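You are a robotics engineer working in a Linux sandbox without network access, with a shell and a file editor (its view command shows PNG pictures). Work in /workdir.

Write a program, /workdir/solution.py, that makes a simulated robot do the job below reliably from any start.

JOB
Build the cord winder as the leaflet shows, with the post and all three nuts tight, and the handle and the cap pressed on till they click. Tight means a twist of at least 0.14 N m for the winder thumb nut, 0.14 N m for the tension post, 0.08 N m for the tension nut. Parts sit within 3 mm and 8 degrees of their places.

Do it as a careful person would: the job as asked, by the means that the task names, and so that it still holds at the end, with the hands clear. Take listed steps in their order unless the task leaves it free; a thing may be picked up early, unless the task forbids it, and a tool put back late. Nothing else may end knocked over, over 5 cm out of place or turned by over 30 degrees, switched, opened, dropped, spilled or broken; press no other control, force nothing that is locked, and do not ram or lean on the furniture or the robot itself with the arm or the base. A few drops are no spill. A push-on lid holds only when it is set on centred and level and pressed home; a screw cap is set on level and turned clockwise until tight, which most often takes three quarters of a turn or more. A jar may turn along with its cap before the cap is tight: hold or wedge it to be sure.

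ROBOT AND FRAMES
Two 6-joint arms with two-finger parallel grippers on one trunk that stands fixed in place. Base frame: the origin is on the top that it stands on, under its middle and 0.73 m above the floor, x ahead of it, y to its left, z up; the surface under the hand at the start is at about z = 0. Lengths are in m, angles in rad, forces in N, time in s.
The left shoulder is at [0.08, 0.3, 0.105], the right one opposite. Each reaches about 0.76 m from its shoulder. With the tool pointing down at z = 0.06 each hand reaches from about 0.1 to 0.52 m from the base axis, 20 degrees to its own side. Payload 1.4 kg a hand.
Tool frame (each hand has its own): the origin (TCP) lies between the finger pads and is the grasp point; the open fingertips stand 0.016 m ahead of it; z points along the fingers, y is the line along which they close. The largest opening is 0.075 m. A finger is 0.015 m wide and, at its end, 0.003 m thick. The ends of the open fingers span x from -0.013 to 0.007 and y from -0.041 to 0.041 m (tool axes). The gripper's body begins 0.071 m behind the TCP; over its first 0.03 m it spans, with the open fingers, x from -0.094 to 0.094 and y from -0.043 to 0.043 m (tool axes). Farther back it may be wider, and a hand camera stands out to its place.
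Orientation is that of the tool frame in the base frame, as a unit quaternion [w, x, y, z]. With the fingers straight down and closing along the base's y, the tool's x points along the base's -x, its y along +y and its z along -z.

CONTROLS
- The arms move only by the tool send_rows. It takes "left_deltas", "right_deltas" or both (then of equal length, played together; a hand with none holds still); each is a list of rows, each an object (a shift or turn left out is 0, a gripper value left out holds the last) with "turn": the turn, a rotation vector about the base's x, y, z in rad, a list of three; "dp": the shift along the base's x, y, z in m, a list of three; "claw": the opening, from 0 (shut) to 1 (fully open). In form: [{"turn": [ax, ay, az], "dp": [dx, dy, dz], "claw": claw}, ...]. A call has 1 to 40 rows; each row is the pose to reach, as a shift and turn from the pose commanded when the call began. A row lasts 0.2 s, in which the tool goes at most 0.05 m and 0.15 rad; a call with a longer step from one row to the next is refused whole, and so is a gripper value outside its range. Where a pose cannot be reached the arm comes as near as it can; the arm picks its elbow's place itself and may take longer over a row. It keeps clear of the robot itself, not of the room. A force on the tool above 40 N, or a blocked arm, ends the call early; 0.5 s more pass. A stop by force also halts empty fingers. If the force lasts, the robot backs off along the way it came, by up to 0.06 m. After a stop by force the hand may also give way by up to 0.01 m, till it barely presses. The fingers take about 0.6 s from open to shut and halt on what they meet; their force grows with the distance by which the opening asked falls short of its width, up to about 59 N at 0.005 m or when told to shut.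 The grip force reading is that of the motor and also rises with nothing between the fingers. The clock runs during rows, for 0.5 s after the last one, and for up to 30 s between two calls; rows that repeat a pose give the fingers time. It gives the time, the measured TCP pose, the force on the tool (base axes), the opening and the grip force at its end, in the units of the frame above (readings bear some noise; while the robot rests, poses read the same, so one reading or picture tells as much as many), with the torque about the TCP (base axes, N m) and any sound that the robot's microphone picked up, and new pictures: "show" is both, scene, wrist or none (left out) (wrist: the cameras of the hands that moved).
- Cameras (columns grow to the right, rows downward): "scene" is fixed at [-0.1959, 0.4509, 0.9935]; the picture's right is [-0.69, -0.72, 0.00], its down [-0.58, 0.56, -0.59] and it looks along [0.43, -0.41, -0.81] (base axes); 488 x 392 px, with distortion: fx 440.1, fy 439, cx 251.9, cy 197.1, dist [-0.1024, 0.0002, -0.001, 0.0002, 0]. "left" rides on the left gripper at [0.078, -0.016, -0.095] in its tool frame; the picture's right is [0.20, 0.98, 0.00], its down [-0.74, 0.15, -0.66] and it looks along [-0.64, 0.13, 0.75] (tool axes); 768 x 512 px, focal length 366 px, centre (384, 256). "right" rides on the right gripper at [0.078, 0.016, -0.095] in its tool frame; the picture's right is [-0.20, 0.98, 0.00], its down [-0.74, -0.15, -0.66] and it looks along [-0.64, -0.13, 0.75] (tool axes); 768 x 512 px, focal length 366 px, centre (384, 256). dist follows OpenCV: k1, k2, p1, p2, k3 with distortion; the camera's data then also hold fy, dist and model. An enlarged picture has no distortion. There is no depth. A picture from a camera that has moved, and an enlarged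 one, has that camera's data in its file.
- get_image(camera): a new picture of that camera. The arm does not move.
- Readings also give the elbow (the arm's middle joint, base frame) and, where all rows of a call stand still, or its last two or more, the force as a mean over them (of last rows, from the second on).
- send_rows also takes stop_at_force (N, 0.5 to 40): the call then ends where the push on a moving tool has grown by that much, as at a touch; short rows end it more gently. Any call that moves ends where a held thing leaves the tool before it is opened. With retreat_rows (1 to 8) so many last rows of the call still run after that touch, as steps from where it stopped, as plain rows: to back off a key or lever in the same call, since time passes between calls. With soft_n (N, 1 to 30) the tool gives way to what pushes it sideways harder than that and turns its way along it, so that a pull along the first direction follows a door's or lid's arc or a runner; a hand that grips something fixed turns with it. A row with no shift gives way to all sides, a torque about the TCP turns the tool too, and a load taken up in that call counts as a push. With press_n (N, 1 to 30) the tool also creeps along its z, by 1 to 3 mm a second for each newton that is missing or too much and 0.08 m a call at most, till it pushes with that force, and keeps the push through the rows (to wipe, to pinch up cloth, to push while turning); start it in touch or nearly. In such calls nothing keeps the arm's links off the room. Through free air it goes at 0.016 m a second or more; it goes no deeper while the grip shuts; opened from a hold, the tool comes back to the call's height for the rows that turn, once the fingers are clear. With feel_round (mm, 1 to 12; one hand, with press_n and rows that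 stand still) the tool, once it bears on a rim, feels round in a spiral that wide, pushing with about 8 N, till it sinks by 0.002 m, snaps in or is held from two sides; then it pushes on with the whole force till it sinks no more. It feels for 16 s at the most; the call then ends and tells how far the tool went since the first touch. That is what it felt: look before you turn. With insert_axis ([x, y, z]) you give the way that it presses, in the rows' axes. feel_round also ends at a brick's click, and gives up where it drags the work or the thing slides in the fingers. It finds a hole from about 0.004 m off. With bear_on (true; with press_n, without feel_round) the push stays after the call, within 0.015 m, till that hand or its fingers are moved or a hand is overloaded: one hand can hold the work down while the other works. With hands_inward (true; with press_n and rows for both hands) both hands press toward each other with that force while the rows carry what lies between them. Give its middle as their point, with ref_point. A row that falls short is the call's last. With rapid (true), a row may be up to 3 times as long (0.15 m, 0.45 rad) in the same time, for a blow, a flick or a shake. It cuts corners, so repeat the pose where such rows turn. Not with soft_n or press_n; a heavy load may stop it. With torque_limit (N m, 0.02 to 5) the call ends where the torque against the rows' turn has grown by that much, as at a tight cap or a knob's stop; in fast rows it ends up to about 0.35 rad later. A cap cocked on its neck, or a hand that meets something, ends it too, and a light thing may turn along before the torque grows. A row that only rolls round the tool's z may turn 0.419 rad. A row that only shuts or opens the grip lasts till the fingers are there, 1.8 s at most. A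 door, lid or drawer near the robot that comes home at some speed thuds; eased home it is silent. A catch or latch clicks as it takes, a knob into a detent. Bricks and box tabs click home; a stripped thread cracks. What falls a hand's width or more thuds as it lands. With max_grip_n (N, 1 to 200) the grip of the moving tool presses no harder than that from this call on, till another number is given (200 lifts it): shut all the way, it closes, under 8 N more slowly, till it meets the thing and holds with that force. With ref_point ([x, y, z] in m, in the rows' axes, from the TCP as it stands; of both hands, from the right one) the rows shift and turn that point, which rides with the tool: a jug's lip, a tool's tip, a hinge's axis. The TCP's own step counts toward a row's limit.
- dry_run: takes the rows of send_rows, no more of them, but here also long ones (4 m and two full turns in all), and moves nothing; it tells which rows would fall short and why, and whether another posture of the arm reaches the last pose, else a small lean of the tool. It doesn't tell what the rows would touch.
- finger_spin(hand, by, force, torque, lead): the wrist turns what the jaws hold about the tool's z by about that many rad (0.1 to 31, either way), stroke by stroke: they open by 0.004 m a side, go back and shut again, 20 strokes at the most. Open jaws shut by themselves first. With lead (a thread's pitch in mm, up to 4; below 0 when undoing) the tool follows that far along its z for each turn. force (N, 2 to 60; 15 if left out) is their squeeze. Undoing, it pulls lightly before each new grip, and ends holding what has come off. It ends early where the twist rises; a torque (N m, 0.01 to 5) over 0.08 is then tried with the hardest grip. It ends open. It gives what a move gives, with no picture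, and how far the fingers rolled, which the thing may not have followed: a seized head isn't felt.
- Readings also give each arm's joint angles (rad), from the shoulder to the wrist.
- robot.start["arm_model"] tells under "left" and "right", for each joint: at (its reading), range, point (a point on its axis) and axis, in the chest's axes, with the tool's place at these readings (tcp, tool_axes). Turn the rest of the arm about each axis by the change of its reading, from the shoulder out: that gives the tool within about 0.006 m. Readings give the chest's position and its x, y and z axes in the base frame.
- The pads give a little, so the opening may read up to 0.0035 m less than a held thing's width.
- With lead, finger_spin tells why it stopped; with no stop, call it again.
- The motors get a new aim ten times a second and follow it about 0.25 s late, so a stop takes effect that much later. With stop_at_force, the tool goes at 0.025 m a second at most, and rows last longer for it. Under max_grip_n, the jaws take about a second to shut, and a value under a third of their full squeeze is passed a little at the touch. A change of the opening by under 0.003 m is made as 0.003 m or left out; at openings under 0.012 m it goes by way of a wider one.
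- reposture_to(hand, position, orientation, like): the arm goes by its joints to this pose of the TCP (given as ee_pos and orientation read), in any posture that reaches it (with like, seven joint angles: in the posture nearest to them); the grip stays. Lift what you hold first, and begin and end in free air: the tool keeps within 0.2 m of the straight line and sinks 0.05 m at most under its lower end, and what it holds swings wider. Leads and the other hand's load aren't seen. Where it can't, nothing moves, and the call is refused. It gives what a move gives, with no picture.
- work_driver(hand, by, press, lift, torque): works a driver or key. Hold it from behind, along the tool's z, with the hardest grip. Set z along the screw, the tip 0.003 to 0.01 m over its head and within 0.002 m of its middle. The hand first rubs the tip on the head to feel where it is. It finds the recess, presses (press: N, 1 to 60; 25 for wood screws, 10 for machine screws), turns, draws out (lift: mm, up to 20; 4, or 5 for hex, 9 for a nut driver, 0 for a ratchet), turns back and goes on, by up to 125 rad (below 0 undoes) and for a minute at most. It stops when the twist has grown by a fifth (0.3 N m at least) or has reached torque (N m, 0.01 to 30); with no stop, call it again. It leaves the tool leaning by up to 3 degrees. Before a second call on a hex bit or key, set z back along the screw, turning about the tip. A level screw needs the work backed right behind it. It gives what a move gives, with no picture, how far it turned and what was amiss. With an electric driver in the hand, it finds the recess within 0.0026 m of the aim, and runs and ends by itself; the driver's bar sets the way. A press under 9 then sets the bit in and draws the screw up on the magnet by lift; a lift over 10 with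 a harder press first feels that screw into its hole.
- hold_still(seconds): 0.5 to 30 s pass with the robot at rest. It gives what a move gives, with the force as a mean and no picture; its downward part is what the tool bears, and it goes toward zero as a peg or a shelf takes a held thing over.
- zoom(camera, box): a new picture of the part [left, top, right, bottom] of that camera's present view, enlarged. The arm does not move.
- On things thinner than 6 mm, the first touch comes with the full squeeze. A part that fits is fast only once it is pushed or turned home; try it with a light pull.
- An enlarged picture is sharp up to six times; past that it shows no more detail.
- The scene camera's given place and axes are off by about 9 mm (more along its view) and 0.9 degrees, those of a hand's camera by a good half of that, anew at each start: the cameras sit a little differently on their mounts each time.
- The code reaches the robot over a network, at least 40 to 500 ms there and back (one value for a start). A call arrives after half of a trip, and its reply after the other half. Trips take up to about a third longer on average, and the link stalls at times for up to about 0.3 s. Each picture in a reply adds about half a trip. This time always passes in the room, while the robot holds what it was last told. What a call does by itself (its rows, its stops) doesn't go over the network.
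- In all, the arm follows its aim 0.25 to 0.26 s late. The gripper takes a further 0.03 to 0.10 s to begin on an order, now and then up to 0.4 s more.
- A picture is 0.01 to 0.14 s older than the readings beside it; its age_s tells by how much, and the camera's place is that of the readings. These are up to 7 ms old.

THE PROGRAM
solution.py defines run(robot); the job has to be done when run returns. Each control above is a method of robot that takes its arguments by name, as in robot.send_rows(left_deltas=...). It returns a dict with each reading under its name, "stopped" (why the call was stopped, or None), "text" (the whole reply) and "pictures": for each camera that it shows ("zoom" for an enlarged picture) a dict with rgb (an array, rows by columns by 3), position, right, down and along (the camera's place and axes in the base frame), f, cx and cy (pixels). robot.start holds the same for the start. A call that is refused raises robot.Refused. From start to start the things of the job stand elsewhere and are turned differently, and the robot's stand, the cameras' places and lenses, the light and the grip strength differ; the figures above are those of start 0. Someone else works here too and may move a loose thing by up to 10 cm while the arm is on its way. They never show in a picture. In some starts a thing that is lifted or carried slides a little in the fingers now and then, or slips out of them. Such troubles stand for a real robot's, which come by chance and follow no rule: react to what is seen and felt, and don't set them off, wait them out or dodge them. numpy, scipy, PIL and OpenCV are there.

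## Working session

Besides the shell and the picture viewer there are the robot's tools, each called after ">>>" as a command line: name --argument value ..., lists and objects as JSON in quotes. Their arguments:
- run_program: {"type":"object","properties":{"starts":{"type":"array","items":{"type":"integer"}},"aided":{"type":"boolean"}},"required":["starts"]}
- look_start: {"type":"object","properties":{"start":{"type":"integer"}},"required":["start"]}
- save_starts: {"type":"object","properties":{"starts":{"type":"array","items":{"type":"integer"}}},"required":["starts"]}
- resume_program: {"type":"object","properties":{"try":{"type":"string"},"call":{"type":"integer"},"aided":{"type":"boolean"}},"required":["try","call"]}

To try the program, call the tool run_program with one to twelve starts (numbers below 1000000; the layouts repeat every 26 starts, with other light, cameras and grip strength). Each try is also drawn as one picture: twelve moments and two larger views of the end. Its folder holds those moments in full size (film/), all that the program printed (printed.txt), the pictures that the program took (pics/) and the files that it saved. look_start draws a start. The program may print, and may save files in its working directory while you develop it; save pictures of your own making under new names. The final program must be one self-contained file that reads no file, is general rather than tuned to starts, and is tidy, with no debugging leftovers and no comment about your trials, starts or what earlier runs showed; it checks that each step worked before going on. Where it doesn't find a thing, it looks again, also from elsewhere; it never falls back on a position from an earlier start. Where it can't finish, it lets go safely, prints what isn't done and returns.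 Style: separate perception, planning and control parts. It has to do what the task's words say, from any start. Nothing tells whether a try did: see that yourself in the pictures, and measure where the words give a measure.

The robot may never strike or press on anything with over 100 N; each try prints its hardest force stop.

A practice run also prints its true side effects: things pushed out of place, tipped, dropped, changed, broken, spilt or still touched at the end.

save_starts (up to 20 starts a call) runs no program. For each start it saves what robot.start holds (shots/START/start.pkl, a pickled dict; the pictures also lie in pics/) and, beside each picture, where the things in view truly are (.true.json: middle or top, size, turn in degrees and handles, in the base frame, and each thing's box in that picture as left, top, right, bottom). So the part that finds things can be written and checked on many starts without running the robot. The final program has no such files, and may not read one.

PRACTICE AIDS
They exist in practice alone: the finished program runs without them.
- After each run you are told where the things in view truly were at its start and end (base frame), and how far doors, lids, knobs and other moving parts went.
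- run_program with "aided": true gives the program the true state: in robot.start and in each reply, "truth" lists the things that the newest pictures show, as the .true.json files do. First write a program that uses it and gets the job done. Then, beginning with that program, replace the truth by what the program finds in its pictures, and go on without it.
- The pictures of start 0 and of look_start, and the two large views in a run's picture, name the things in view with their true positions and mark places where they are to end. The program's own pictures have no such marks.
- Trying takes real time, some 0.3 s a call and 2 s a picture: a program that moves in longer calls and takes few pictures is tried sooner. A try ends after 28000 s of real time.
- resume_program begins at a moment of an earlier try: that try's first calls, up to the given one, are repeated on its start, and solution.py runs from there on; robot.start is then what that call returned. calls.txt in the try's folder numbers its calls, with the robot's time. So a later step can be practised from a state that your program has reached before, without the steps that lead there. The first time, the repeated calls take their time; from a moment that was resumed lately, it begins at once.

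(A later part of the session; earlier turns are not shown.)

```bash
cd /workdir && sed -n 426,560p runs/029_start74/log.txt | cut -c1-170
```

```text
 754 STEP tension post t 1465 cpu 114
 756   board sup 0.89 vis 0.09 True [ 0.23  0.12  0.36  0.01 -0.09 -0.05]
 756   board sup 0.69 vis 0.51 False [-0.36 -0.56 -0.37  0.05 -0.06 -0.03]
 757   riddle [ 361.9 -247.5   12.4] ['disc'] 233
 758   riddle [ 358.2 -513.5    7.3] ['disc'] 101
 759  inspect tension post right [ 490.5 -312.3   48.8] 40/z9/0.38/1.00 140/z11/0.40/0.77 39/z12/0.35/0.41 142/z12/0.32/-0.14 46/z12/0.31/-0.41 lead 0.01
 761   board sup 0.76 vis 0.12 True [ 0.38 -0.35 -0.12 -0.01 -0.06  0.03]
 761   board sup 0.58 vis 0.73 False [-0.16 -0.32 -0.3   0.07 -0.02  0.08]
 762  inspect tension post right [ 491.6 -310.3   37.7] 142/z0/0.43/1.00 36/z3/0.31/-0.25 113/z10/0.25/-1.09 57/z3/0.22/-1.56 58/z8/0.22/-1.78 lead 0.05
 764   board sup 0.66 vis 0.58 True [ 0.28  0.92 -0.16  0.11  0.06  0.02]
 764   board sup 0.62 vis 0.43 False [-0.27 -0.11 -0.14 -0.02  0.01  0.16]
 765   reject tension disc [ 491.7 -325.    19.7] tilt 0 sup 0.71 vis 0.70 [0.87 0.25 0.  ] lean
 765   riddle [ 494.9 -327.7    7.3] ['disc'] 208
 766  inspect tension post right [ 482.3 -325.8   29.6] 141/z0/0.49/1.00 141/z11/0.42/0.61 43/z11/0.36/0.34 146/z12/0.35/0.07 48/z11/0.31/-0.17 lead 0.05
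 769   board sup 0.81 vis 0.20 True [ 0.48 -0.16 -0.55 -0.1   0.01 -0.02]
 769   board sup 0.79 vis 0.37 False [ 0.26  0.28 -0.34  0.04 -0.17  0.08]
 769   riddle [ 360.3 -556.8   14.4] ['disc'] 2502
 770   reject tension disc [ 492.  -325.6   19.8] tilt 0 sup 0.65 vis 0.76 [0.87 0.38 0.  ] rest
 770   reject tension disc [ 492.  -325.5   19.8] tilt 0 sup 0.66 vis 0.75 [0.87 0.38 0.  ] lean
 770   riddle [ 498.9 -325.4   12.4] ['disc'] 322
 770   riddle [ 444.8 -693.    14.4] ['disc'] 946
 770   riddle [ 447.5 -596.1   14.4] ['disc'] 510
 771   riddle [ 381.5 -369.8    7.3] ['disc'] 51
 772  inspect tension post right [ 486.8 -333.3   29.2] 146/z-2/0.42/1.00 145/z9/0.38/0.91 40/z10/0.33/0.05 26/z0/0.30/-0.55 23/z-0/0.30/-0.67 lead 0.05
 772  plan 10.5 ('right', 104) layover
 774   board sup 0.81 vis 0.08 True [-0.33 -0.12 -0.24  0.03 -0.01 -0.02]
 774   board sup 0.58 vis 0.39 False [ 0.16 -0.25 -0.11  0.08 -0.09 -0.08]
 775   refit sup 0.20 [ 6.3 -2.6 13.8] doubt 1.5
 775 PRINT Trying again, as the tension post is not where it was
 780   board sup 0.61 vis 0.46 True [-1.1  0.1  0.6 -0.1  0.1  0.1]
 780   board sup 0.43 vis 0.16 False [-1.6 -2.5 -0.5 -0.2  0.1 -0.2]
 781   riddle [ -11.8 -117.    12.4] ['disc'] 180
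 781   riddle [ 121.5 -415.5   14.4] ['disc'] 949
 782   riddle [ 114.7 -255.1    7.3] ['disc'] 141
 782   riddle [ 117.8 -291.3    7.3] ['disc'] 56
 783  inspect tension post right [158.1 -23.4   9. ] 90/z-0/0.52/1.00 90/z-0/0.50/0.90 82/z1/0.32/-0.03 lead 0.25
 783  plan 9.6 ('left', 90) layover
 786   board sup 0.62 vis 0.28 True [ 2.5 -0.4 -0.5 -0.1 -0.2  0.2]
 786   board sup 0.00 vis 0.00 False [-0.  0.  0.  0. -0.  0.]
 787   refit sup 0.49 [ 3.5  1.8 -4.7] doubt 1.6
 790   touch below 2.7 0.1 [0.4 1.4 6.5]
 792   closed gap 16.9 of 18.0 [ 0.8 -1.6  0.3] [0.  2.  0.6]
 796   load sup 0.60 [ 0.6  0.   1.3 -1.   0.9 -0.1]
 803   board sup 0.59 vis 0.13 True [-0.57  0.01  0.12  0.01 -0.14 -0.06]
 803   board sup 0.00 vis 0.00 False [-0.  0.  0.  0. -0.  0.]
 804   riddle [251.8 -61.   12.3] ['disc'] 839
 804   riddle [ 163.7 -333.9   14.4] ['disc'] 3877
 804   riddle [ -42.6 -131.    14.4] ['disc'] 2074
 805   riddle [  86.8 -135.    14.4] ['disc'] 1066
 805   riddle [ 188.  -411.     7.3] ['disc'] 116
 806  inspect tension post left [158.8 -19.4   8.9] 90/z0/0.40/1.00 90/z0/0.40/0.93 67/z8/0.26/-1.21 114/z-2/0.22/-1.39 113/z-1/0.23/-1.55 lead 0.13
 806  plan 7.0 ('right', 45) 
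 809   board sup 0.51 vis 0.21 True [ 0.02 -0.48  0.48  0.04 -0.04 -0.14]
 809   board sup 0.00 vis 0.00 False [ 0. -0. -0.  0.  0. -0.]
 810   refit sup 0.65 [ 0.95  0.1  -0.25] doubt 1.6
 813   touch below 1.5 -0.11 [-5.6 -8.9 14.4]
 815   closed gap 16.7 of 18.0 [-0.37 -0.77  0.8 ] [ 0.3 -0.3  0.6]
 819   load sup 0.64 [ 1.3 -0.2  1.5  0.3  1.2 -0.3]
 819   hover lean 43 gap 16.7 [-0.7  1.2  0.6 -0.1 -0.2  0.2] true z 58 (est 58.2) tilt 1 yaw -108
 821   gauge 0.89
 829   gate 8.4 try 0 droop 3.6 [-0.6 -1.5  8.9] [0.7 0.1 6.8] [0.2 0.  0.8] true z 47 (est 48.3) tilt 1 yaw -109
 836   gate 8.4 try 1 droop 4.2 [ 0.  -1.2 11.5] [-0.9  1.   8.1] [-0.4 -2.1  2.6] true z 49 (est 49.6) tilt 1 yaw -108
 843   gate 8.4 try 2 droop 3.8 [-0.4 -1.  10.7] [-0.6  2.3  8.1] [-1.4  1.   2. ] true z 49 (est 49.5) tilt 1 yaw -109
 850   gate 8.4 try 3 droop 3.7 [-0.1 -1.2 11.6] [ 0.2 -1.9  4.5] [-0.3 -3.   2.2] true z 45 (est 46.0) tilt 0 yaw -109
 856  check sup 0.63 vis 1.00 [-0.1 -0.5  5.  -0.6  0.5  0.6]
 856   colour 1774 0.9
 861   closed gap 16.9 of 18.0 [0.64 0.31 0.4 ] [ 0.4 -0.1  1.9]
 864   stroke tw -0.18 lag -1.7 dz -0.8 gap 17.4 [3.7 3.  2.2] true z 45 (est 45.0) tilt 0 yaw -106 
 865   stroke tw 0.05 lag 0.0 dz -1.4 gap 17.4 [ 2.1 -0.2  1.5] true z 45 (est 44.4) tilt 0 yaw 116 
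 868   arc [ -0.  137.5]
 871   stroke tw 0.03 lag -0.1 dz -3.0 gap 17.4 [2.6 0.6 0.1] true z 44 (est 41.5) tilt 0 yaw -21 
 876   stroke tw 0.05 lag 0.3 dz -1.0 gap 17.2 [ 1.5 -0.6  1.3] true z 44 (est 43.5) tilt 0 yaw -158 
 881   stroke tw 0.03 lag -0.1 dz -2.2 gap 17.2 [4.2 0.7 0.9] true z 44 (est 42.4) tilt 0 yaw 65 
 886   stroke tw 0.04 lag 0.2 dz -1.9 gap 17.2 [1.5 0.6 1. ] true z 43 (est 42.6) tilt 0 yaw -73 
 891   stroke tw 0.02 lag 0.3 dz -2.1 gap 17.4 [1.6 0.9 1.1] true z 43 (est 42.4) tilt 0 yaw 151 
 896   stroke tw 0.03 lag 0.2 dz -2.4 gap 17.4 [1.5 0.5 0.4] true z 42 (est 42.1) tilt 0 yaw 14 
 901   stroke tw 0.01 lag -0.1 dz -2.8 gap 17.4 [3.6 0.5 0.5] true z 42 (est 41.7) tilt 0 yaw -123 
 906   stroke tw 0.04 lag 0.2 dz -2.3 gap 17.4 [1.  0.1 1. ] true z 42 (est 42.2) tilt 0 yaw 102 
 911   stroke tw 0.02 lag 0.2 dz -2.5 gap 17.4 [1.2 0.  1.8] true z 41 (est 42.0) tilt 0 yaw -34 
 916   stroke tw 0.09 lag 0.5 dz -2.4 gap 17.2 [ 1.7 -1.1  3. ] true z 41 (est 42.2) tilt 0 yaw -101 
 921   stroke tw 0.12 lag 0.6 dz -0.8 gap 17.2 [ 2.7 -1.2  1. ] true z 41 (est 43.7) tilt 0 yaw -101 
 926    twist 0.25 at 96.0 lag 1.6 [3.8 1.8 1.3] true z 41 (est 43.8) tilt 0 yaw -103 
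 927    twist 0.27 at 92.0 lag 1.9 [2.3 0.3 1. ] true z 41 (est 43.6) tilt 0 yaw -106 
 928    twist 0.34 at 88.0 lag 2.2 [0.8 0.7 0.4] true z 41 (est 43.6) tilt 0 yaw -109 
 929    twist 0.29 at 84.0 lag 1.8 [3.7 0.4 1.1] true z 41 (est 43.8) tilt 0 yaw -109 
 930    twist 0.32 at 80.0 lag 1.7 [0.1 0.2 0.6] true z 41 (est 43.7) tilt 0 yaw -109 
 931    twist 0.27 at 76.0 lag 2.2 [ 5.2 -0.1  0.6] true z 41 (est 44.1) tilt 0 yaw -109 
 932    twist 0.42 at 72.0 lag 2.9 [3.2 0.6 1.1] true z 41 (est 44.0) tilt 0 yaw -109 
 937  check sup 0.58 vis 0.84 [ 0.27  0.11 -0.79  0.85  0.3  -0.14]
 937   colour 2661 0.53
 937 STEP lower tension disc t 1816 cpu 140
 937  search 0 ['disc'] interest 300.9
 939   board sup 0.87 vis 0.53 True [ 0.32 -0.23  0.34 -0.18 -0.13  0.01]
 939   board sup 0.64 vis 0.83 False [-0.77  0.02 -0.17  0.08  0.02  0.04]
 940   riddle [ 500.6 -322.4    7.3] ['disc'] 254
 940  search 1 ['disc'] interest 230.2
 942   board sup 0.76 vis 0.20 True [-0.8   0.61 -0.17  0.09  0.16  0.11]
 942   board sup 0.90 vis 0.46 False [-1.2  0.3 -0.7  0.1  0.1  0.1]
 943   riddle [ 499.8 -314.4    7.3] ['disc'] 222
 943  search 2 ['disc'] interest 195.8
 945   board sup 0.72 vis 0.25 True [ 0.09 -0.16 -0.02 -0.01  0.03 -0.09]
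 945   board sup 0.00 vis 0.00 False [ 0. -0. -0.  0.  0. -0.]
 945  search 3 ['disc'] interest 175.1
 947   board sup 0.00 vis 0.00 True [ 0.  0. -0. -0.  0. -0.]
 947   board sup 0.82 vis 0.33 False [-0.44 -0.28  0.58 -0.03 -0.08 -0.13]
 947  search 4 ['disc'] interest 162.7
 950   board sup 0.00 vis 0.00 True [ 0.  0. -0.  0.  0. -0.]
 950   board sup 0.00 vis 0.00 False [ 0.  0. -0. -0. -0. -0.]
 950  search 5 ['disc'] interest 144.4
 953   board sup 0.86 vis 0.53 True [-0.44 -0.07 -0.25  0.03  0.04  0.1 ]
 953   board sup 0.78 vis 0.66 False [-0.44  0.08  0.01 -0.06  0.    0.04]
 954   reject tension disc [ 491.1 -325.5   19.7] tilt 0 sup 0.77 vis 0.74 [0.7  0.19 0.  ] rest
 954   reject tension disc [ 491.1 -325.5   19.7] tilt 0 sup 0.77 vis 0.73 [0.7  0.19 0.  ] lean
 954   riddle [ 501.6 -321.3    7.3] ['disc'] 176
 954  search 6 ['disc'] interest 130.1
 956   board sup 0.92 vis 0.18 True [-0.05 -0.27  0.19 -0.05 -0.01  0.  ]
 956   board sup 0.75 vis 0.36 False [ 0.89  0.52 -0.    0.02 -0.07  0.2 ]
 957   riddle [ 214.9 -385.7   14.4] ['disc'] 1749
 958   reject tension disc [ 491.7 -325.8   19.9] tilt 0 sup 0.65 vis 0.75 [0.74 0.34 0.  ] rest
 958   reject tension disc [ 491.7 -325.8   19.9] tilt 0 sup 0.66 vis 0.76 [0.74 0.34 0.  ] lean
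 958   riddle [ 499.7 -323.2   12.4] ['disc'] 256
 958   riddle [ 297.9 -622.2   12.4] ['disc'] 275
 958   riddle [ 329.3 -582.8   12.4] ['disc'] 209
 958   riddle [ 315.1 -564.1    7.3] ['disc'] 115
 958  search 7 ['disc'] interest 130.1
 960   board sup 0.00 vis 0.00 True [ 0.  0. -0. -0.  0. -0.]
 960   board sup 0.00 vis 0.00 False [-0.  0. -0. -0. -0.  0.]
 961   reject tension disc [  78.6 -430.4   12.6] tilt 147 sup 0.65 vis 1.00 [0.91 0.44 0.53] lean
 961   riddle [  85.4 -416.2   14.4] ['disc'] 631
 961  search 8 ['disc'] interest 130.1
 963   board sup 0.61 vis 0.16 True [-0.08  0.34 -0.07  0.13  0.08 -0.  ]
 963   board sup 0.84 vis 0.51 False [ 0.1   0.27 -0.68 -0.16  0.05  0.02]
 963  search 9 ['disc'] interest 116.1
 965   board sup 0.00 vis 0.00 True [-0.  0. -0.  0. -0.  0.]
 965   board sup 0.00 vis 0.00 False [ 0.  0.  0. -0.  0. -0.]
```

```bash
cd /workdir && cat src/i_survey.py
```

```text
class Survey:
    """Keeps the things in the room in step with what the cameras show, and searches for missing parts."""

    POINTS = lattice(np.arange(-0.15, 0.85, 0.03), np.arange(-0.9, 0.8, 0.03), [5 * MM])

    def __init__(self, rig, stand, views):
        self.rig, self.room, self.stand = rig, rig.room, stand
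        self.bare = self.tabletop = np.zeros(SEARCH_GRID.shape, bool)
        self.mounted, self.riddles, self.last_known, self.just_gone, self.doubted = set(), [], {}, set(), None
        for view in views:
            self.chart(Scan(view))
        self.seek_board(views)

    def loose(self, kind=None):
        """The parts that are not on the plate's spindles, or those of one kind."""
        return [thing for thing in self.room.things if thing.kind and kind in (None, thing.kind) and thing not in self.mounted]

    def missing(self):
        known = [thing.kind for thing in self.room.things if thing is not self.doubted]
        return {kind for kind in KIT if known.count(kind) < KIT.count(kind)}

    def forget(self, part):
        self.last_known[part.kind] = part.middle
        self.just_gone.add(part.kind)
        self.mounted.discard(part)
        if part in self.room.things:
            self.room.things.remove(part)

    def lost_near(self, kind, point):
        """Whether a part of a kind is missing that was last known to be over a point."""
        return kind in self.missing() and kind in self.last_known and np.linalg.norm((self.last_known[kind] - point)[:2]) < 15 * MM

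    def seek_board(self, views):
        place = None if self.room.of_shape(BOARD) else find_board(views)
        if place is not None:
            self.room.put(BOARD, place)
            self.rig.calibration.guess(BOARD, place)

    def chart(self, scan):
        """Note where the table is bare, and from that how far it reaches and where the cones stand."""
        near = SEARCH_GRID.distance_to(scan.view.camera[:3, 3]) < 1.6 * scan.view.camera[2, 3]
        self.bare = self.bare | grown(scan.view.from_above(scan.table.astype(np.float32), SEARCH_GRID) > 0.9, -1) & near
        if grown(self.bare, -2).any():
            self.tabletop = tabletop_of(self.bare)
            under_arms = np.any([SEARCH_GRID.distance_to(arm.kinematics.origin) < 0.16 for arm in self.rig.arms.values()], axis=0)
            self.room.put(CONE, *possible_cones(self.stand, grown(self.bare, 1) | under_arms, self.tabletop))

    def notice(self, arm, view):
        """Forget the parts that a view shows to be gone, and find those that are missing. Gives the scan."""
        self.seek_board([view])
        self.rig.sight_marks(view)
        scan = Scan(view)
        self.chart(scan)
        for part in self.loose():
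            if scan.lacks(part, self.rig.room_of(arm).without(part).things):
                DEV.say('  gone', part.kind.name, part.middle * 1e3)  #DEV
                self.forget(part)
        if self.missing():
            scan.compare(self.rig.room_of(arm).things, self.tabletop)
        blobs = blobs_of(scan.strange)
        while blobs and self.missing():
            blob = blobs.pop(0) & scan.strange
            part = self.identify(arm, scan, blob)
            if part:
                self.admit(part)
                scan.explain(part)
                blobs[:0] = blobs_of(grown(grown(blob & scan.strange, -2), 2))
        return scan

    def identify(self, arm, scan, blob):
        """The part that a patch of a view shows, or None; a patch that may be a missing part is kept as a riddle."""
        view, leads = scan.view, scan.leads(blob)
        wanted = {kind: point for kind, point in leads.items() if kind in self.missing() and self.may_hold_part(point[None])[0]}
        if not wanted:
            return None
        point = np.mean(list(leads.values()), axis=0)
        direction = unit(view.camera[:3, 3] - point)
        if scan.distance(point) < 0.5 and direction[2] > 0.45:
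            radius = max(np.linalg.norm(at - point) + 1.3 * kind.mesh.size for kind, at in leads.items()) + 10 * MM
            picture = arm.enlarged(view, point, radius)
            whole = not (grown(blob, 3) & scan.hand).any() and view.picture.contains(view.pixels(point), 30)
            for guesses, choice in [(resting_guesses, leads), (leaning_guesses, wanted)][:1 + whole]:
                for part, support in likely_parts(view, picture, choice, self.room.things, guesses):
                    DEV.found(scan, part, guesses, self.is_new(part))  #DEV
                    if scan.bears_out(part, support) and self.is_new(part):
                        return part
        DEV.say('  riddle', point * 1e3, [k.name.split()[-1] for k in wanted], int(blob.sum() / (scan.scale(point) * MM) ** 2))  #DEV
        self.riddles.append((point, set(wanted), direction))
        return None

    def is_new(self, part):
        """Whether a part is neither known already nor stuck in something else."""
        others = Room(thing for thing in self.room.things if thing.kind or thing.mesh in (TRUNK_FOOT, SHOULDER))
        known = any(np.linalg.norm(other.middle - part.middle) < 0.9 * part.mesh.size for other in self.loose(part.kind))
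        return not known and not others.fills(part)

    def admit(self, part):
        """Take in a part that has been found; smaller ones that would be stuck in it were mistaken."""
        for other in self.loose():
            if other.mesh.size < part.mesh.size and Room([part]).fills(other):
                self.forget(other)
        self.room.things.append(part)

    def may_hold_part(self, points):
        """Which of the points lie on the open table and within reach."""
        reach = np.min([np.linalg.norm(points - arm.kinematics.origin, axis=1) for arm in self.rig.arms.values()], 0)
        tall = Room(self.room.of_shape(SHOULDER, TRUNK_FOOT, LEAFLET, BEHIND_LEAFLET))
        return (reach < 0.8) & (tall.gaps(points, 0.0, MM) > 0) & grown(self.tabletop, 20)[SEARCH_GRID.index(points)]

    def outlooks(self, arm):
        """High postures over the table, and how well each of them shows each of the survey's points."""
        q = self.rig.postures[arm.side][:3000]
        hands = arm.model.hand(q)[:, :3, 3]
        q = q[self.tabletop[SEARCH_GRID.index(hands)] & (hands[:, 2] > 0.11)]
        shown = [np.clip(sharpness(self.rig.last_view[arm.side], batch, self.POINTS) * 4 - 2.7, 0, 1).astype(np.float16)
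                 for batch in np.array_split(q, 30)]
        return q, np.vstack(shown)

    def interest(self, near):
        """How likely a missing part is at each of the survey's points."""
        cells = SEARCH_GRID.index(self.POINTS)
        likely = np.where(self.tabletop[cells], np.where(grown(self.bare, -1)[cells], 0.15, 1.0), 0.3)
        if near is not None:
            likely = 0.01 * likely + 2 * np.exp(-(np.linalg.norm((self.POINTS - near)[:, :2], axis=1) / 0.11) ** 2)
        return self.may_hold_part(self.POINTS) * likely

    def look_about(self, outlooks, interest):
        """Take the view that shows most of what is of interest, and lose interest in what it showed."""
        gains = {arm: shown.astype(np.float32) @ interest * (1.3 if arm is self.rig.working else 1) for arm, (_, shown) in outlooks.items()}
        for arm in sorted(gains, key=lambda arm: -gains[arm].max(initial=0)):
            q, shown = outlooks[arm]
            route = first_reachable(self.rig.body(arm, Rig.NARROW), arm.q, q[np.argsort(-gains[arm])[:400]])
            if route:
                self.rig.use(arm)
                arm.move(route, claw=Rig.NARROW)
                scan = self.notice(arm, self.rig.look(arm))
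                plain = scan.view.from_above(np.float32(~scan.hidden(self.rig.room_of(arm).things)), SEARCH_GRID)
                interest *= 1 - shown[np.abs(q - route[-1]).sum(1).argmin()] * (0.3 + 0.6 * plain[SEARCH_GRID.index(self.POINTS)])
                return

    def solve_riddle(self, kinds, visited):
        """Look closely at the patch that was most often taken for one of the kinds. Tells whether there was one."""
        def beside(point, riddles):
            return [riddle for riddle in riddles if np.linalg.norm((riddle[0] - point)[:2]) < 25 * MM]

        riddles = [riddle for riddle in self.riddles if riddle[1] & kinds and len(beside(riddle[0], visited)) < 2
                   and not any(part.kind in riddle[1] and np.linalg.norm(part.middle - riddle[0]) < part.mesh.size for part in self.loose())]
        if not riddles:
            return False
        point = max(riddles, key=lambda riddle: min(len(beside(riddle[0], riddles)), 4) - 5 * len(beside(riddle[0], visited)))[0]
        self.riddles = [riddle for riddle in self.riddles if np.linalg.norm((riddle[0] - point)[:2]) >= 25 * MM]
        avoid = [direction for _, _, direction in beside(point, visited)]
        try:
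            arm, view = self.rig.look_at(point, 45 * MM, avoid)
        except OutOfSight:
            return False
        visited.append((point, kinds, unit(view.camera[:3, 3] - point)))
        self.notice(arm, view)
        return True

    def search(self, kinds, near=None, views=30):
        """Look about till none of the kinds is missing, beginning near a point if one is given."""
        outlooks = {arm: self.outlooks(arm) for arm in self.rig.arms.values()}
        interest, visited = self.interest(near), []
        for count in range(views):
            wanted = set(kinds) & self.missing()
            if not wanted:
                break
            DEV.say(' search', count, [k.name.split()[-1] for k in wanted], 'interest %.1f' % interest.sum())  #DEV
            if count < (6 if near is None else 0) or count % 3 == 2 or not self.solve_riddle(wanted, visited):
                self.look_about(outlooks, interest)

    def track_down(self):
        """Search near where they were for the parts that have lately gone."""
        while self.just_gone:
            kind = self.just_gone.pop()
            if kind in self.missing():
                self.search([kind], self.last_known[kind], 9)

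    def question(self, part):
        """Search for one more part of the same kind; if there is one, the first was mistaken."""
        self.doubted = part
        try:
            self.search([part.kind], views=14)
        finally:
            self.doubted = None
        if sum(thing.kind is part.kind for thing in self.room.things) > KIT.count(part.kind):
            self.forget(part)

    def inspect(self, part):
        """Look closely at a loose part to learn just how it lies. Tells whether it is there."""
        kind, poll, avoid = part.kind, Poll(part.kind), []
        for _ in range(4):
            lying = kind.blind and abs(part.pose[2, 2]) < 0.5
            try:
                arm, view = self.rig.look_at(part.middle, part.mesh.size, avoid, part.pose[:3, 2] if lying else None)
            except OutOfSight:
                break
            avoid.append(unit(view.camera[:3, 3] - part.middle))
            self.notice(arm, view)
            if part not in self.room.things:
                return False
            picture, others = arm.enlarged(view, part.middle, part.mesh.size + 16 * MM), self.room.without(part).things
            fits = search_part(view, picture, kind, part.middle, 16 * MM, others)
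            if not fits or fits[0].support < 0.45 or at_rest(view, kind, view.camera @ fits[0].pose, others) is None:
                fits += search_part(view, picture, kind, part.middle, 12 * MM, others, leaning_guesses)
            fits = sorted((fit for fit in fits if fit.visible > 0.5), key=lambda fit: -fit.evidence)
            unsure = fits and kind.blind and abs(bore_contrast(picture, kind, fits[0].pose)[1]) < 0.3
            poll.add(view, fits, 0.1 if unsure else 1.0)
            DEV.inspected(view, part, fits, poll)  #DEV
            if poll.votes:
                part.pose, lead = poll.result()
                if lead > 0.12:
                    return True
        if sum(weight for _, weight in poll.votes) < 0.15:
            self.forget(part)
        return part in self.room.things
```

```bash
cd /workdir && cat src/f_scanning.py; grep -n -A14 "def found" exp/full.py
```

```text
# ======================================================================================
# Perception: what lies on the table
# ======================================================================================

def grown(mask, pixels):
    """A mask widened by some pixels, or narrowed if they are fewer than none."""
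    disc = cv2.getStructuringElement(cv2.MORPH_ELLIPSE, (2 * abs(int(pixels)) + 1,) * 2)
    return (cv2.dilate if pixels > 0 else cv2.erode)(mask.astype(np.uint8), disc) > 0


def tones_against_table(view):
    """A view's tones less those of the table; the grey fingers tell what the table looks like in this light."""
    tones = view.picture.tones()
    fingers = grown(view.picture.paint(np.zeros(tones.shape[:2], np.uint8), *view.hand_parts[0]), -4)
    table, samples = np.median(tones[fingers], axis=0) + np.float32([0.74, 0.12, 0.28]), tones[::6, ::6].reshape(-1, 3)
    for reach in (0.1, 0.06):
        near = samples[np.linalg.norm((samples - table) * [0.2, 1, 1], axis=1) < reach]
        table = np.median(near, axis=0) if len(near) > 200 else table
    return tones - table


def even_ground(tones, region, tone, leeway):
    """Where in a region the tones are those of a ground that changes only slowly about a tone."""
    def near(reference, reach):
        away = tones - reference
        return region & (np.hypot(away[..., 1], away[..., 2]) < reach * leeway) & (away[..., 0] > -0.7) & (away[..., 0] < 0.6)

    weights = near(tone, 1.4).astype(np.float32)[..., None]
    sums = cv2.blur(np.concatenate([tones * weights, weights], -1), (81, 81))
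    return near((sums[..., :3] + 0.02 * tone) / (sums[..., 3:] + 0.02), 1.0)


@functools.lru_cache(2)
def face_and_features(mesh):
    """The top face of the plate or the board, and what stands on it."""
    slab, *features = mesh.solids
    return Mesh(np.concatenate([slab[2:] - [0, 0, 0.1], slab[2:]])[[1, 0, 2, 3]]), Mesh(*features, *[LETTERING] * (mesh is PLATE))


class Scan:
    """A wide view, taken apart into bare ground, known things and what is strange."""

    def __init__(self, view):
        self.view, self.tones = view, tones_against_table(view)
        self.hand = view.hand_mask(view.picture, 7)
        slopes = sum(cv2.Sobel(self.tones, cv2.CV_32F, *order, scale=1 / 8) ** 2 for order in ((1, 0), (0, 1))).sum(-1)
        self.sharp = slopes > 0.035 ** 2 + 12 * np.median(slopes[::4, ::4])
        self.table = grown(grown(even_ground(self.tones, ~self.hand, np.zeros(3, np.float32), 0.07) & ~self.sharp, -3), 3)
        self.known = self.strange = self.blind = np.zeros_like(self.hand)
        self.colours = {}

    def outline(self, mesh, T):
        return self.view.picture.paint(np.zeros(self.hand.shape, np.uint8), mesh, inv(self.view.camera) @ T) > 0

    def coloured(self, kind):
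        """Where the picture has the colour of a kind of part."""
        if kind.tone.tobytes() not in self.colours:
            hues, hue = self.tones[..., 1:], kind.tone[1:]
            away = hues - np.clip(hues @ hue / (hue @ hue), 1, 1.3)[..., None] * hue
            alike = np.hypot(away[..., 0], away[..., 1]) < 0.09 + 0.3 * np.linalg.norm(hue)
            self.colours[kind.tone.tobytes()] = alike & (np.abs(self.tones[..., 0] - kind.tone[0]) < 0.6) & ~self.table
        return self.colours[kind.tone.tobytes()]

    def scale(self, point):
        """Pixels to a metre at a point."""
        return self.view.picture.f / max(apply(inv(self.view.camera), point)[2], 0.05)

    def explain_fixture(self, fixture):
        """Note where the plate or the board shows bare, and where its own edges blind the scan to parts of its hue."""
        margin = 2 + 2.5 * MM * self.scale(fixture.middle)
        face, features = (self.outline(mesh, fixture.pose) for mesh in face_and_features(fixture.mesh))
        inside = grown(face, -margin) & ~grown(features, margin) & ~self.hand
        edges = grown(self.outline(fixture.mesh, fixture.pose), margin) & ~inside
        if inside.sum() >= 200:
            tone = np.median(self.tones[inside], axis=0)
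            hues, hue = self.tones[..., 1:], tone[1:]
            away = hues - np.clip(hues @ hue / (hue @ hue), 0, 1)[..., None] * hue
            edges &= np.hypot(away[..., 0], away[..., 1]) < 0.13
            self.known = self.known | even_ground(self.tones, inside, tone, 0.1) & ~self.sharp
        self.known, self.blind = self.known | edges, self.blind | edges

    def hidden(self, things):
        """What the hand, its arm and the tall fixtures hide."""
        mask = self.outline(UPPER_ARM, self.view.arm.links(self.view.q)[1])
        for thing in things:
            if thing.mesh in (SHOULDER, TRUNK_FOOT, POLE, LEAFLET, CONE, FOLDED_ARM):
                mask |= self.outline(thing.mesh, thing.pose)
        return grown(mask, 6) | self.hand

    def explain(self, part):
        """Strike a part off what is strange."""
        self.known = self.known | grown(self.outline(part.mesh, part.pose), 3 + 3.5 * MM * self.scale(part.middle))
        self.strange = self.strange & ~self.known

    def compare(self, things, tabletop):
        """Mark as strange what none of the things explains; tabletop holds the search grid's cells on the table."""
        for thing in things:
            if thing.kind:
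                self.explain(thing)
            elif thing.mesh in (PLATE, BOARD):
                self.explain_fixture(thing)
        ground = self.view.on_level(np.indices(self.hand.shape[::-1]).T, 5 * MM)
        strange = tabletop[SEARCH_GRID.index(ground)] & ~self.table & ~self.hidden(things) & ~self.known
        self.strange = grown(grown(grown(strange, 2), -4), 2)

    def plain(self, part, things):
        """Where a part is not hidden by the hand or by another thing."""
        covers = [self.outline(mesh, self.view.camera @ T) for mesh, T in hiding(self.view, things, part.middle, part.mesh.size)
                  if mesh not in (PLATE, BOARD) and np.linalg.norm(apply(T, mesh.centre)) < self.distance(part.middle) + 20 * MM]
        return ~self.hand & ~np.any(covers, axis=0)

    def distance(self, point):
        return np.linalg.norm(point - self.view.camera[:3, 3])

    def lacks(self, part, things):
        """Whether the place of a part is in plain view and has nothing of its colour."""
        if self.distance(part.middle) > 0.5 or not self.view.picture.contains(self.view.pixels(part.middle), 25):
            return False
        place = grown(self.outline(part.mesh, part.pose), 6 * MM * self.scale(part.middle))
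        plain = place & self.plain(part, things) & ~self.hidden(things)
        return plain.sum() > 0.8 * place.sum() and (plain & self.coloured(part.kind)).sum() < 0.03 * place.sum()

    def has_colour(self, part, things):
        """Whether what can be seen of a fitted part has its colour."""
        inside = self.outline(part.mesh, part.pose) & self.plain(part, [thing for thing in things if thing.middle[2] > part.middle[2]])
        DEV.say('  colour', inside.sum(), self.coloured(part.kind)[inside].mean() if inside.any() else 0)  #DEV
        return inside.any() and self.coloured(part.kind)[inside].mean() > 0.25

    def leads(self, blob):
        """The kinds of part that a patch of the picture may show, each with the point at which to look for it."""
        found = {}
        for kind in dict.fromkeys(KIT):
            piece = (blob & self.coloured(kind)).astype(np.float32)
            left, top, width, height = cv2.boundingRect(piece.astype(np.uint8))
            scale = self.scale(self.view.on_level([left + width / 2, top + height / 2], 10 * MM))
            if piece.sum() > (0.12 * kind.mesh.size ** 2 + 10e-6) * scale ** 2 and max(width, height) < 0.17 * scale:
                pixel = cv2.minMaxLoc(cv2.stackBlur(piece, (2 * int(1.3 * kind.mesh.size * scale) + 1,) * 2))[3]
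                found[kind] = self.view.on_level(pixel, 5 * MM + kind.mesh.centre[2] / 2)
        return found

    def bears_out(self, part, support):
        """Whether a fitted part fills a patch of its own colour that ends at its outline and is strange enough."""
        inside, scale = self.outline(part.mesh, part.pose) & ~self.hand, self.scale(part.middle)
        around = grown(inside, 4 + 5 * MM * scale) & ~grown(inside, 2 + 1.5 * MM * scale)
        coloured = self.coloured(part.kind)
        if not inside.any():
            return False
        DEV.share = np.array([coloured[inside].mean(), self.strange[inside].mean(), (coloured & ~self.known)[around].mean()])  #DEV
        needed = (0.15 if support > 0.5 else 0.3) if part.kind in (HANDLE, CORE, POST) else 0.55
        needed = max(needed * (1 - self.blind[inside].mean()), 0.15)
        return coloured[inside].mean() > 0.4 and self.strange[inside].mean() > needed and (coloured & ~self.known)[around].mean() < 0.3


def blobs_of(mask):
    """The connected patches of a mask, the largest first."""
    count, labels, stats, _ = cv2.connectedComponentsWithStats(mask.astype(np.uint8))
    return [labels == i for i in sorted(range(1, count), key=lambda i: -stats[i, cv2.CC_STAT_AREA])[:30]]


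def tabletop_of(bare):
    """The cells of the search grid that lie on the table, from those that were seen bare."""
    patches = blobs_of(grown(grown(bare, -2), 2))
    cells = np.argwhere(np.any([patch for patch in patches if patch.sum() > 0.2 * patches[0].sum()], axis=0))
    hull = cv2.convexHull(cells[:, ::-1].astype(np.int32))
    return grown(cv2.fillConvexPoly(np.zeros(bare.shape, np.uint8), hull, 1), -2)


def possible_cones(stand, bare, tabletop):
    """The foremost places beside the leaflet at which cones of cord may stand, as the table was not seen bare there."""
    covered = (ndimage.distance_transform_edt(~bare) * SEARCH_GRID.pitch > 41 * MM) & grown(tabletop, 30)
    cones = []
    for x in np.r_[-625:-264:30, 265:720:20]:
        points = apply(stand, lattice([x], np.arange(-15, 110, 5), [0]) * MM)
        cones += [upright(*point[:2]) for point in points[covered[SEARCH_GRID.index(points)]][:1]]
    return cones


def likely_parts(view, picture, leads, things, guesses):
    """The parts of the leads' kinds that fit an enlarged picture, and their supports, the likeliest first."""
    fits = [(fit, kind) for kind, point in leads.items()
            for fit in search_part(view, picture, kind, point, 9 * MM + 0.4 * kind.mesh.size, things, guesses)[:1]
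            if fit.support > kind.clarity + 0.05 * (guesses is leaning_guesses) and fit.visible > 0.7]
    fits.sort(key=lambda item: -item[0].evidence)
    fits = [(fit, kind) for fit, kind in fits if fit.support > fits[0][0].support - 0.1]
    DEV.fits = {kind: fit for fit, kind in fits}  #DEV
    return [(Thing(kind.mesh, view.camera @ fit.pose, kind), fit.support) for fit, kind in fits]


class Poll:
    """How a part lies, as several views tell it."""

    def __init__(self, kind):
        self.kind, self.votes = kind, []

    def alike(self, a, b):
        agreement = a[:3, 2] @ b[:3, 2]
        return (abs(agreement) if self.kind.reversible else agreement) > 0.95 and (self.kind is not CRANK or a[:3, 0] @ b[:3, 0] > 0.95)

    def add(self, view, fits, weight):
        fresh = []
        for fit in fits:
            T = view.camera @ fit.pose
            if fit.support > 0.33 and not any(self.alike(T, other) for other, _ in fresh):
                fresh.append((T, weight * (fit.support - 0.27) * max(fit.evidence, 0) / max(fits[0].evidence, 1e-9)))
        self.votes += fresh

    def result(self):
        """The likeliest pose, and by how much it leads."""
        totals = [sum(weight for other, weight in self.votes if self.alike(T, other)) + 1e-3 * own for T, own in self.votes]
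        best = self.votes[int(np.argmax(totals))][0]
        rivals = [total for (T, _), total in zip(self.votes, totals) if not self.alike(T, best)]
        return best @ self.kind.flip if self.kind.reversible and best[2, 2] < 0 else best, max(totals) - max(rivals, default=0.0)
23:    def found(scan,part,g,new):
24-        f=DEV.fits[part.kind]; ok=scan.bears_out(part,f.support); DEV.say('  found' if ok and new else '  reject',part.kind.name,part.middle*1e3,'tilt %.0f sup %.2f vis %.2f'%(tilt_of(part.pose)/DEG,f.support,f.visible),DEV.share,g.__name__[:4]); DEV.note('found',scan.view,part,f)
25-    def inspected(v,part,fits,poll):
26-        DEV.say(' inspect',part.kind.name,v.side,part.middle*1e3,' '.join('%.0f/z%.0f/%.2f/%.2f'%(tilt_of(v.camera@f.pose)/DEG,part.kind.bottom(v.camera@f.pose)*1e3,f.support,f.evidence/fits[0].evidence) for f in fits[:5]),'lead %.2f'%poll.result()[1] if poll.votes else 'none'); DEV.note('inspect',v,part,fits[0] if fits else None)
27-    def checked(v,step,fit,miss,shown): DEV.say(' check sup %.2f vis %.2f'%(fit.support,fit.visible),miss*DEV.U6); DEV.note('check',v,Thing(step.kind.mesh,shown,step.kind),fit,step=step.name)
28-    def surveyed(job): DEV.say('surveyed; missing',[k.name for k in job.survey.missing()],len(job.survey.loose()),'cpu %.0f'%time.process_time())
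29-    def step(job,step): DEV.say('STEP',step.name,'t %.0f cpu %.0f'%(max(a.reply['clock'] for a in job.rig.arms.values()),time.process_time()))
30-def print(*a):
31-    DEV.say('PRINT',*a)
32-    if not str(a[0]).startswith('Trying'): builtins.print(*a)
33-real_run=run
34-def run(robot):
35-    np.set_printoptions(suppress=True,linewidth=200); DEV.robot=dev.Recorder(robot); DEV.f=open('log.txt','w')
36-    try: real_run(DEV.robot)
37-    except Exception: DEV.say('CRASH',traceback.format_exc()); traceback.print_exc(limit=-2)
```

```bash
cd /workdir && grep -n -E "found|reject|inspect tension (disc|post)|gone|plan " runs/029_start74/log.txt | awk -F: '$1<660' | cut -c1-190 | head -90
```

```text
32:  77   found drive flange [ 487.4 -202.5    5.6] tilt 0 sup 0.54 vis 1.00 [0.97 0.99 0.01] rest
33:  78   found reel core [ 238.  -286.9   21.2] tilt 0 sup 0.86 vis 1.00 [0.65 1.   0.  ] rest
34:  79   reject top flange [ 236.5 -404.8    5.8] tilt 1 sup 0.74 vis 0.78 [0.08 1.   0.01] rest
37:  81   found tension post [ 286.6 -141.1   23.2] tilt 90 sup 0.49 vis 1.00 [0.87 0.57 0.01] rest
39:  83   found tension disc [ 536.2 -372.1   26.2] tilt 179 sup 0.71 vis 1.00 [0.8  0.97 0.  ] rest
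40:  84   found tension nut [ 631.4 -497.3    6.6] tilt 0 sup 0.55 vis 1.00 [0.8 1.  0. ] rest
41:  85   found tension post [ 490.5 -312.3   48.8] tilt 11 sup 0.37 vis 0.74 [0.63 0.97 0.13] rest
46:  89   found top flange [ 235.6 -405.2    5.5] tilt 1 sup 0.86 vis 1.00 [0.8 1.  0. ] rest
47:  90   found thumb nut [ 530.5 -540.4    7.2] tilt 4 sup 0.48 vis 1.00 [0.9 1.  0. ] rest
49:  92   found tension spring [ 446.3 -442.5    6.9] tilt 0 sup 0.38 vis 1.00 [1. 1. 0.] rest
53:  95   found crank wheel [93.4 95.  31. ] tilt 0 sup 0.65 vis 1.00 [0.8  0.91 0.  ] rest
54:  96   found idler gear [242.7  55.1   9.8] tilt 0 sup 0.72 vis 1.00 [0.9 1.  0. ] rest
55:  97   found reel pinion [271.5 170.8  34.7] tilt 0 sup 0.72 vis 0.80 [0.9 1.  0. ] rest
56:  98   found crank handle [323.1 -46.1   9.4] tilt 90 sup 0.43 vis 1.00 [0.86 0.96 0.  ] rest
57:  99   found idler cap [-68.2 -28.6   6.1] tilt 0 sup 0.78 vis 1.00 [0.69 0.85 0.  ] rest
61: 102   found cord guide [ 663.  -337.4   40.9] tilt 0 sup 0.97 vis 0.91 [0.81 0.99 0.  ] rest
62: 103   reject tension disc [ 491.4 -325.6   19.7] tilt 0 sup 0.73 vis 0.75 [0.88 0.48 0.  ] rest
63: 103   reject tension disc [ 492.1 -326.4   21.5] tilt 125 sup 0.69 vis 0.76 [0.87 0.47 0.  ] lean
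65: 104   found thumb nut [ 437.1 -291.     9.8] tilt 89 sup 0.41 vis 1.00 [0.64 0.46 0.  ] rest
86: 121   gone top flange [ 235.6 -405.2    5.5]
92: 126   found top flange [ 235.2 -404.7    5.2] tilt 1 sup 0.86 vis 1.00 [0.9 1.  0. ] rest
112: 140   reject crank handle [ 468.6 -329.9   30.5] tilt 95 sup 0.44 vis 0.82 [0.76 0.25 0.  ] rest
120: 145   reject tension disc [ 490.4 -325.8   19.7] tilt 0 sup 0.66 vis 0.77 [0.84 0.52 0.  ] rest
121: 145   reject tension disc [ 490.4 -325.9   19.7] tilt 0 sup 0.67 vis 0.77 [0.84 0.52 0.  ] lean
147: 163   reject tension disc [ 117.6 -300.9   25.1] tilt 135 sup 0.61 vis 0.88 [0.52 0.   0.64] lean
157: 169   reject tension disc [ 98.  414.3  13.3] tilt 103 sup 0.64 vis 0.92 [0.06 0.16 0.12] lean
173: 180  inspect tension post right [ 286.6 -141.1   23.2] 90/z14/0.33/1.00 90/z14/0.31/-13.43 68/z18/0.26/-48.10 176/z9/0.22/-77.23 64/z13/0.22/-77.83 lead 0.06
180: 184  inspect tension post right [ 284.3 -141.2   22.9] 90/z14/0.56/1.00 90/z14/0.55/0.96 90/z14/0.16/-0.64 lead 0.35
191: 206  plan 4.1 ('right', 32) 
207: 236  plan 2.7 ('right', 0) 
224: 269  plan 2.8 ('right', 0) 
241: 304  plan 9.9 ('right', 91) layover
253: 327  plan 7.6 ('right', 56) 
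277: 374  plan 7.3 ('right', 45) 
300: 423  plan 3.6 ('right', 8) 
331: 528  plan 2.9 ('right', 8) 
350: 566  plan 2.9 ('right', 8) 
368: 598  plan 2.7 ('right', 8) 
386: 638  plan 9.8 ('right', 82) layover
397: 660  plan 2.7 ('right', 8) 
431: 759  inspect tension post right [ 490.5 -312.3   48.8] 40/z9/0.38/1.00 140/z11/0.40/0.77 39/z12/0.35/0.41 142/z12/0.32/-0.14 46/z12/0.31/-0.41 lead 0.01
434: 762  inspect tension post right [ 491.6 -310.3   37.7] 142/z0/0.43/1.00 36/z3/0.31/-0.25 113/z10/0.25/-1.09 57/z3/0.22/-1.56 58/z8/0.22/-1.78 lead 0.05
437: 765   reject tension disc [ 491.7 -325.    19.7] tilt 0 sup 0.71 vis 0.70 [0.87 0.25 0.  ] lean
439: 766  inspect tension post right [ 482.3 -325.8   29.6] 141/z0/0.49/1.00 141/z11/0.42/0.61 43/z11/0.36/0.34 146/z12/0.35/0.07 48/z11/0.31/-0.17 lead 0.05
443: 770   reject tension disc [ 492.  -325.6   19.8] tilt 0 sup 0.65 vis 0.76 [0.87 0.38 0.  ] rest
444: 770   reject tension disc [ 492.  -325.5   19.8] tilt 0 sup 0.66 vis 0.75 [0.87 0.38 0.  ] lean
449: 772  inspect tension post right [ 486.8 -333.3   29.2] 146/z-2/0.42/1.00 145/z9/0.38/0.91 40/z10/0.33/0.05 26/z0/0.30/-0.55 23/z-0/0.30/-0.67 lead 0.05
450: 772  plan 10.5 ('right', 104) layover
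461: 783  inspect tension post right [158.1 -23.4   9. ] 90/z-0/0.52/1.00 90/z-0/0.50/0.90 82/z1/0.32/-0.03 lead 0.25
462: 783  plan 9.6 ('left', 90) layover
476: 806  inspect tension post left [158.8 -19.4   8.9] 90/z0/0.40/1.00 90/z0/0.40/0.93 67/z8/0.26/-1.21 114/z-2/0.22/-1.39 113/z-1/0.23/-1.55 lead 0.13
477: 806  plan 7.0 ('right', 45) 
537: 954   reject tension disc [ 491.1 -325.5   19.7] tilt 0 sup 0.77 vis 0.74 [0.7  0.19 0.  ] rest
538: 954   reject tension disc [ 491.1 -325.5   19.7] tilt 0 sup 0.77 vis 0.73 [0.7  0.19 0.  ] lean
544: 958   reject tension disc [ 491.7 -325.8   19.9] tilt 0 sup 0.65 vis 0.75 [0.74 0.34 0.  ] rest
545: 958   reject tension disc [ 491.7 -325.8   19.9] tilt 0 sup 0.66 vis 0.76 [0.74 0.34 0.  ] lean
553: 961   reject tension disc [  78.6 -430.4   12.6] tilt 147 sup 0.65 vis 1.00 [0.91 0.44 0.53] lean
565: 968   reject tension disc [ 491.6 -325.4   19.8] tilt 0 sup 0.71 vis 0.74 [0.76 0.25 0.  ] rest
566: 968   reject tension disc [ 491.6 -325.4   19.8] tilt 0 sup 0.72 vis 0.74 [0.76 0.25 0.  ] lean
641:1025  inspect tension disc right [ 536.2 -372.1   26.2] 179/z22/0.78/1.00 179/z22/0.76/0.96 6/z13/0.25/-0.12 lead 0.51
642:1025  plan inf None 
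647:1031   reject tension post [ 490.3 -311.7   48.2] tilt 10 sup 0.39 vis 0.78 [0.57 0.67 0.04] rest
652:1034   reject tension disc [ 491.3 -325.7   19.6] tilt 0 sup 0.76 vis 0.73 [0.71 0.2  0.  ] rest
653:1034   reject tension disc [ 491.3 -325.7   19.7] tilt 0 sup 0.76 vis 0.72 [0.71 0.2  0.  ] lean
```

```bash
cd /workdir && cat tools/rp.py; cat exp/survey_only.py; grep -n -A22 "def margin" src/a_geometry.py; sed -n 37,60p exp/full.py; ls exp
```

```text
# replay helpers
import sys; sys.path.insert(0,'/workdir/tools')
import dev,numpy as np,glob,pickle,time
dev.one_thread()
np.set_printoptions(suppress=True,linewidth=200,precision=1)
dev.load_src(globals())
class _D:
    def __getattr__(s,k): return lambda *a,**kw:None
DEV=_D()
KBN={k.name:k for k in KIT}
class Replay:
    def __init__(s,run):
        s.run=run if '/' in run else '/workdir/runs/'+run; s.L=dev.read_log(s.run); s.F=dev.pic_files(s.run)
        s.start=s.L[0][3]
        for p in s.start['pictures'].values(): p['rgb']=np.zeros((512,768,3),np.uint8)
        s.views={n:kw for n,name,kw,r,t in s.L if name=='note:view'}
        s.calls={n:(name,kw,r) for n,name,kw,r,t in s.L if not name.startswith('note')}
    def notes(s,tag): return [(n,kw) for n,name,kw,r,t in s.L if name=='note:'+tag]
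    def last_view(s,n,side=None): return max(m for m,v in s.views.items() if m<=n and side in(None,v['side']))
    def arm(s,n,side=None,errors=None):
        v=s.views[s.last_view(n,side)]; A=TrueArm(v['side'],s.start); A.set_errors(v['errors'] if errors is None else errors); A.mount=v['mount']; return A
    def things(s,n):
        return [Thing(KBN[k].mesh,T.astype(float),KBN[k]) if k in KBN else Thing(globals()[k],T.astype(float)) for k,T in s.views[s.last_view(n)]['things']]
    def pic(s,n):
        cam=next(iter(s.calls[n][2]['pictures'])); p=dict(s.calls[n][2]['pictures'][cam]); p['rgb']=cv2.imread(s.F[n,cam])[:,:,::-1].copy(); return Picture(p)
    def view(s,n,errors=None):
        n=s.last_view(n); v=s.views[n]; return View(s.arm(n,errors=errors),v['q'],v['lag'],v['gap'],s.pic(n))
    def hand(s,n,side):
        A=s.arm(n,side); return A.hand(A.kinematics.from_reply(s.calls[n][2]))
def name_of(t): return t.kind.name if t.kind else next(n for n,m in globals().items() if m is t.mesh)
def _build(self):
    DEV.step(self,STEPS[0]); self.rig.look(self.rig.working or self.rig.arms['right'])
Job.build=_build
254:    def margin(self, q):
255-        """About how far the joints may turn before one is at its end, or the robot bars the way."""
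256-        guards = apply_each(self.forward(q), self.GUARD[:, :3])
257-        shoulder = np.linalg.norm(np.maximum(guards - self.origin, [-np.inf, -np.inf, 0]), axis=-1)
258-        gaps = shoulder - self.GUARD[:, 3]
259-        barred = np.linalg.norm((q[..., None, :] - self.barred) * [1, 1, 1, 0.6, 0.5, 0.3], axis=-1) - 0.08
260-        stretch = (q[..., 2:3] - self.STRETCHED) / 4
261-        return np.nan_to_num(np.concatenate([q - self.lower, self.upper - q, 4 * gaps, barred, stretch], -1).min(-1), nan=-1.0)
    except Exception: DEV.say('CRASH',traceback.format_exc()); traceback.print_exc(limit=-2)
    import resource; builtins.print('cpu %.0f mem %d'%(time.process_time(),resource.getrusage(0).ru_maxrss//1024))
common.py
drag.py
dry.py
dry2.py
dry3.py
e2.py
e3.py
e4.py
e5.py
e6.py
e7.py
e8.py
full.py
probe.py
raw.py
survey_only.py
```

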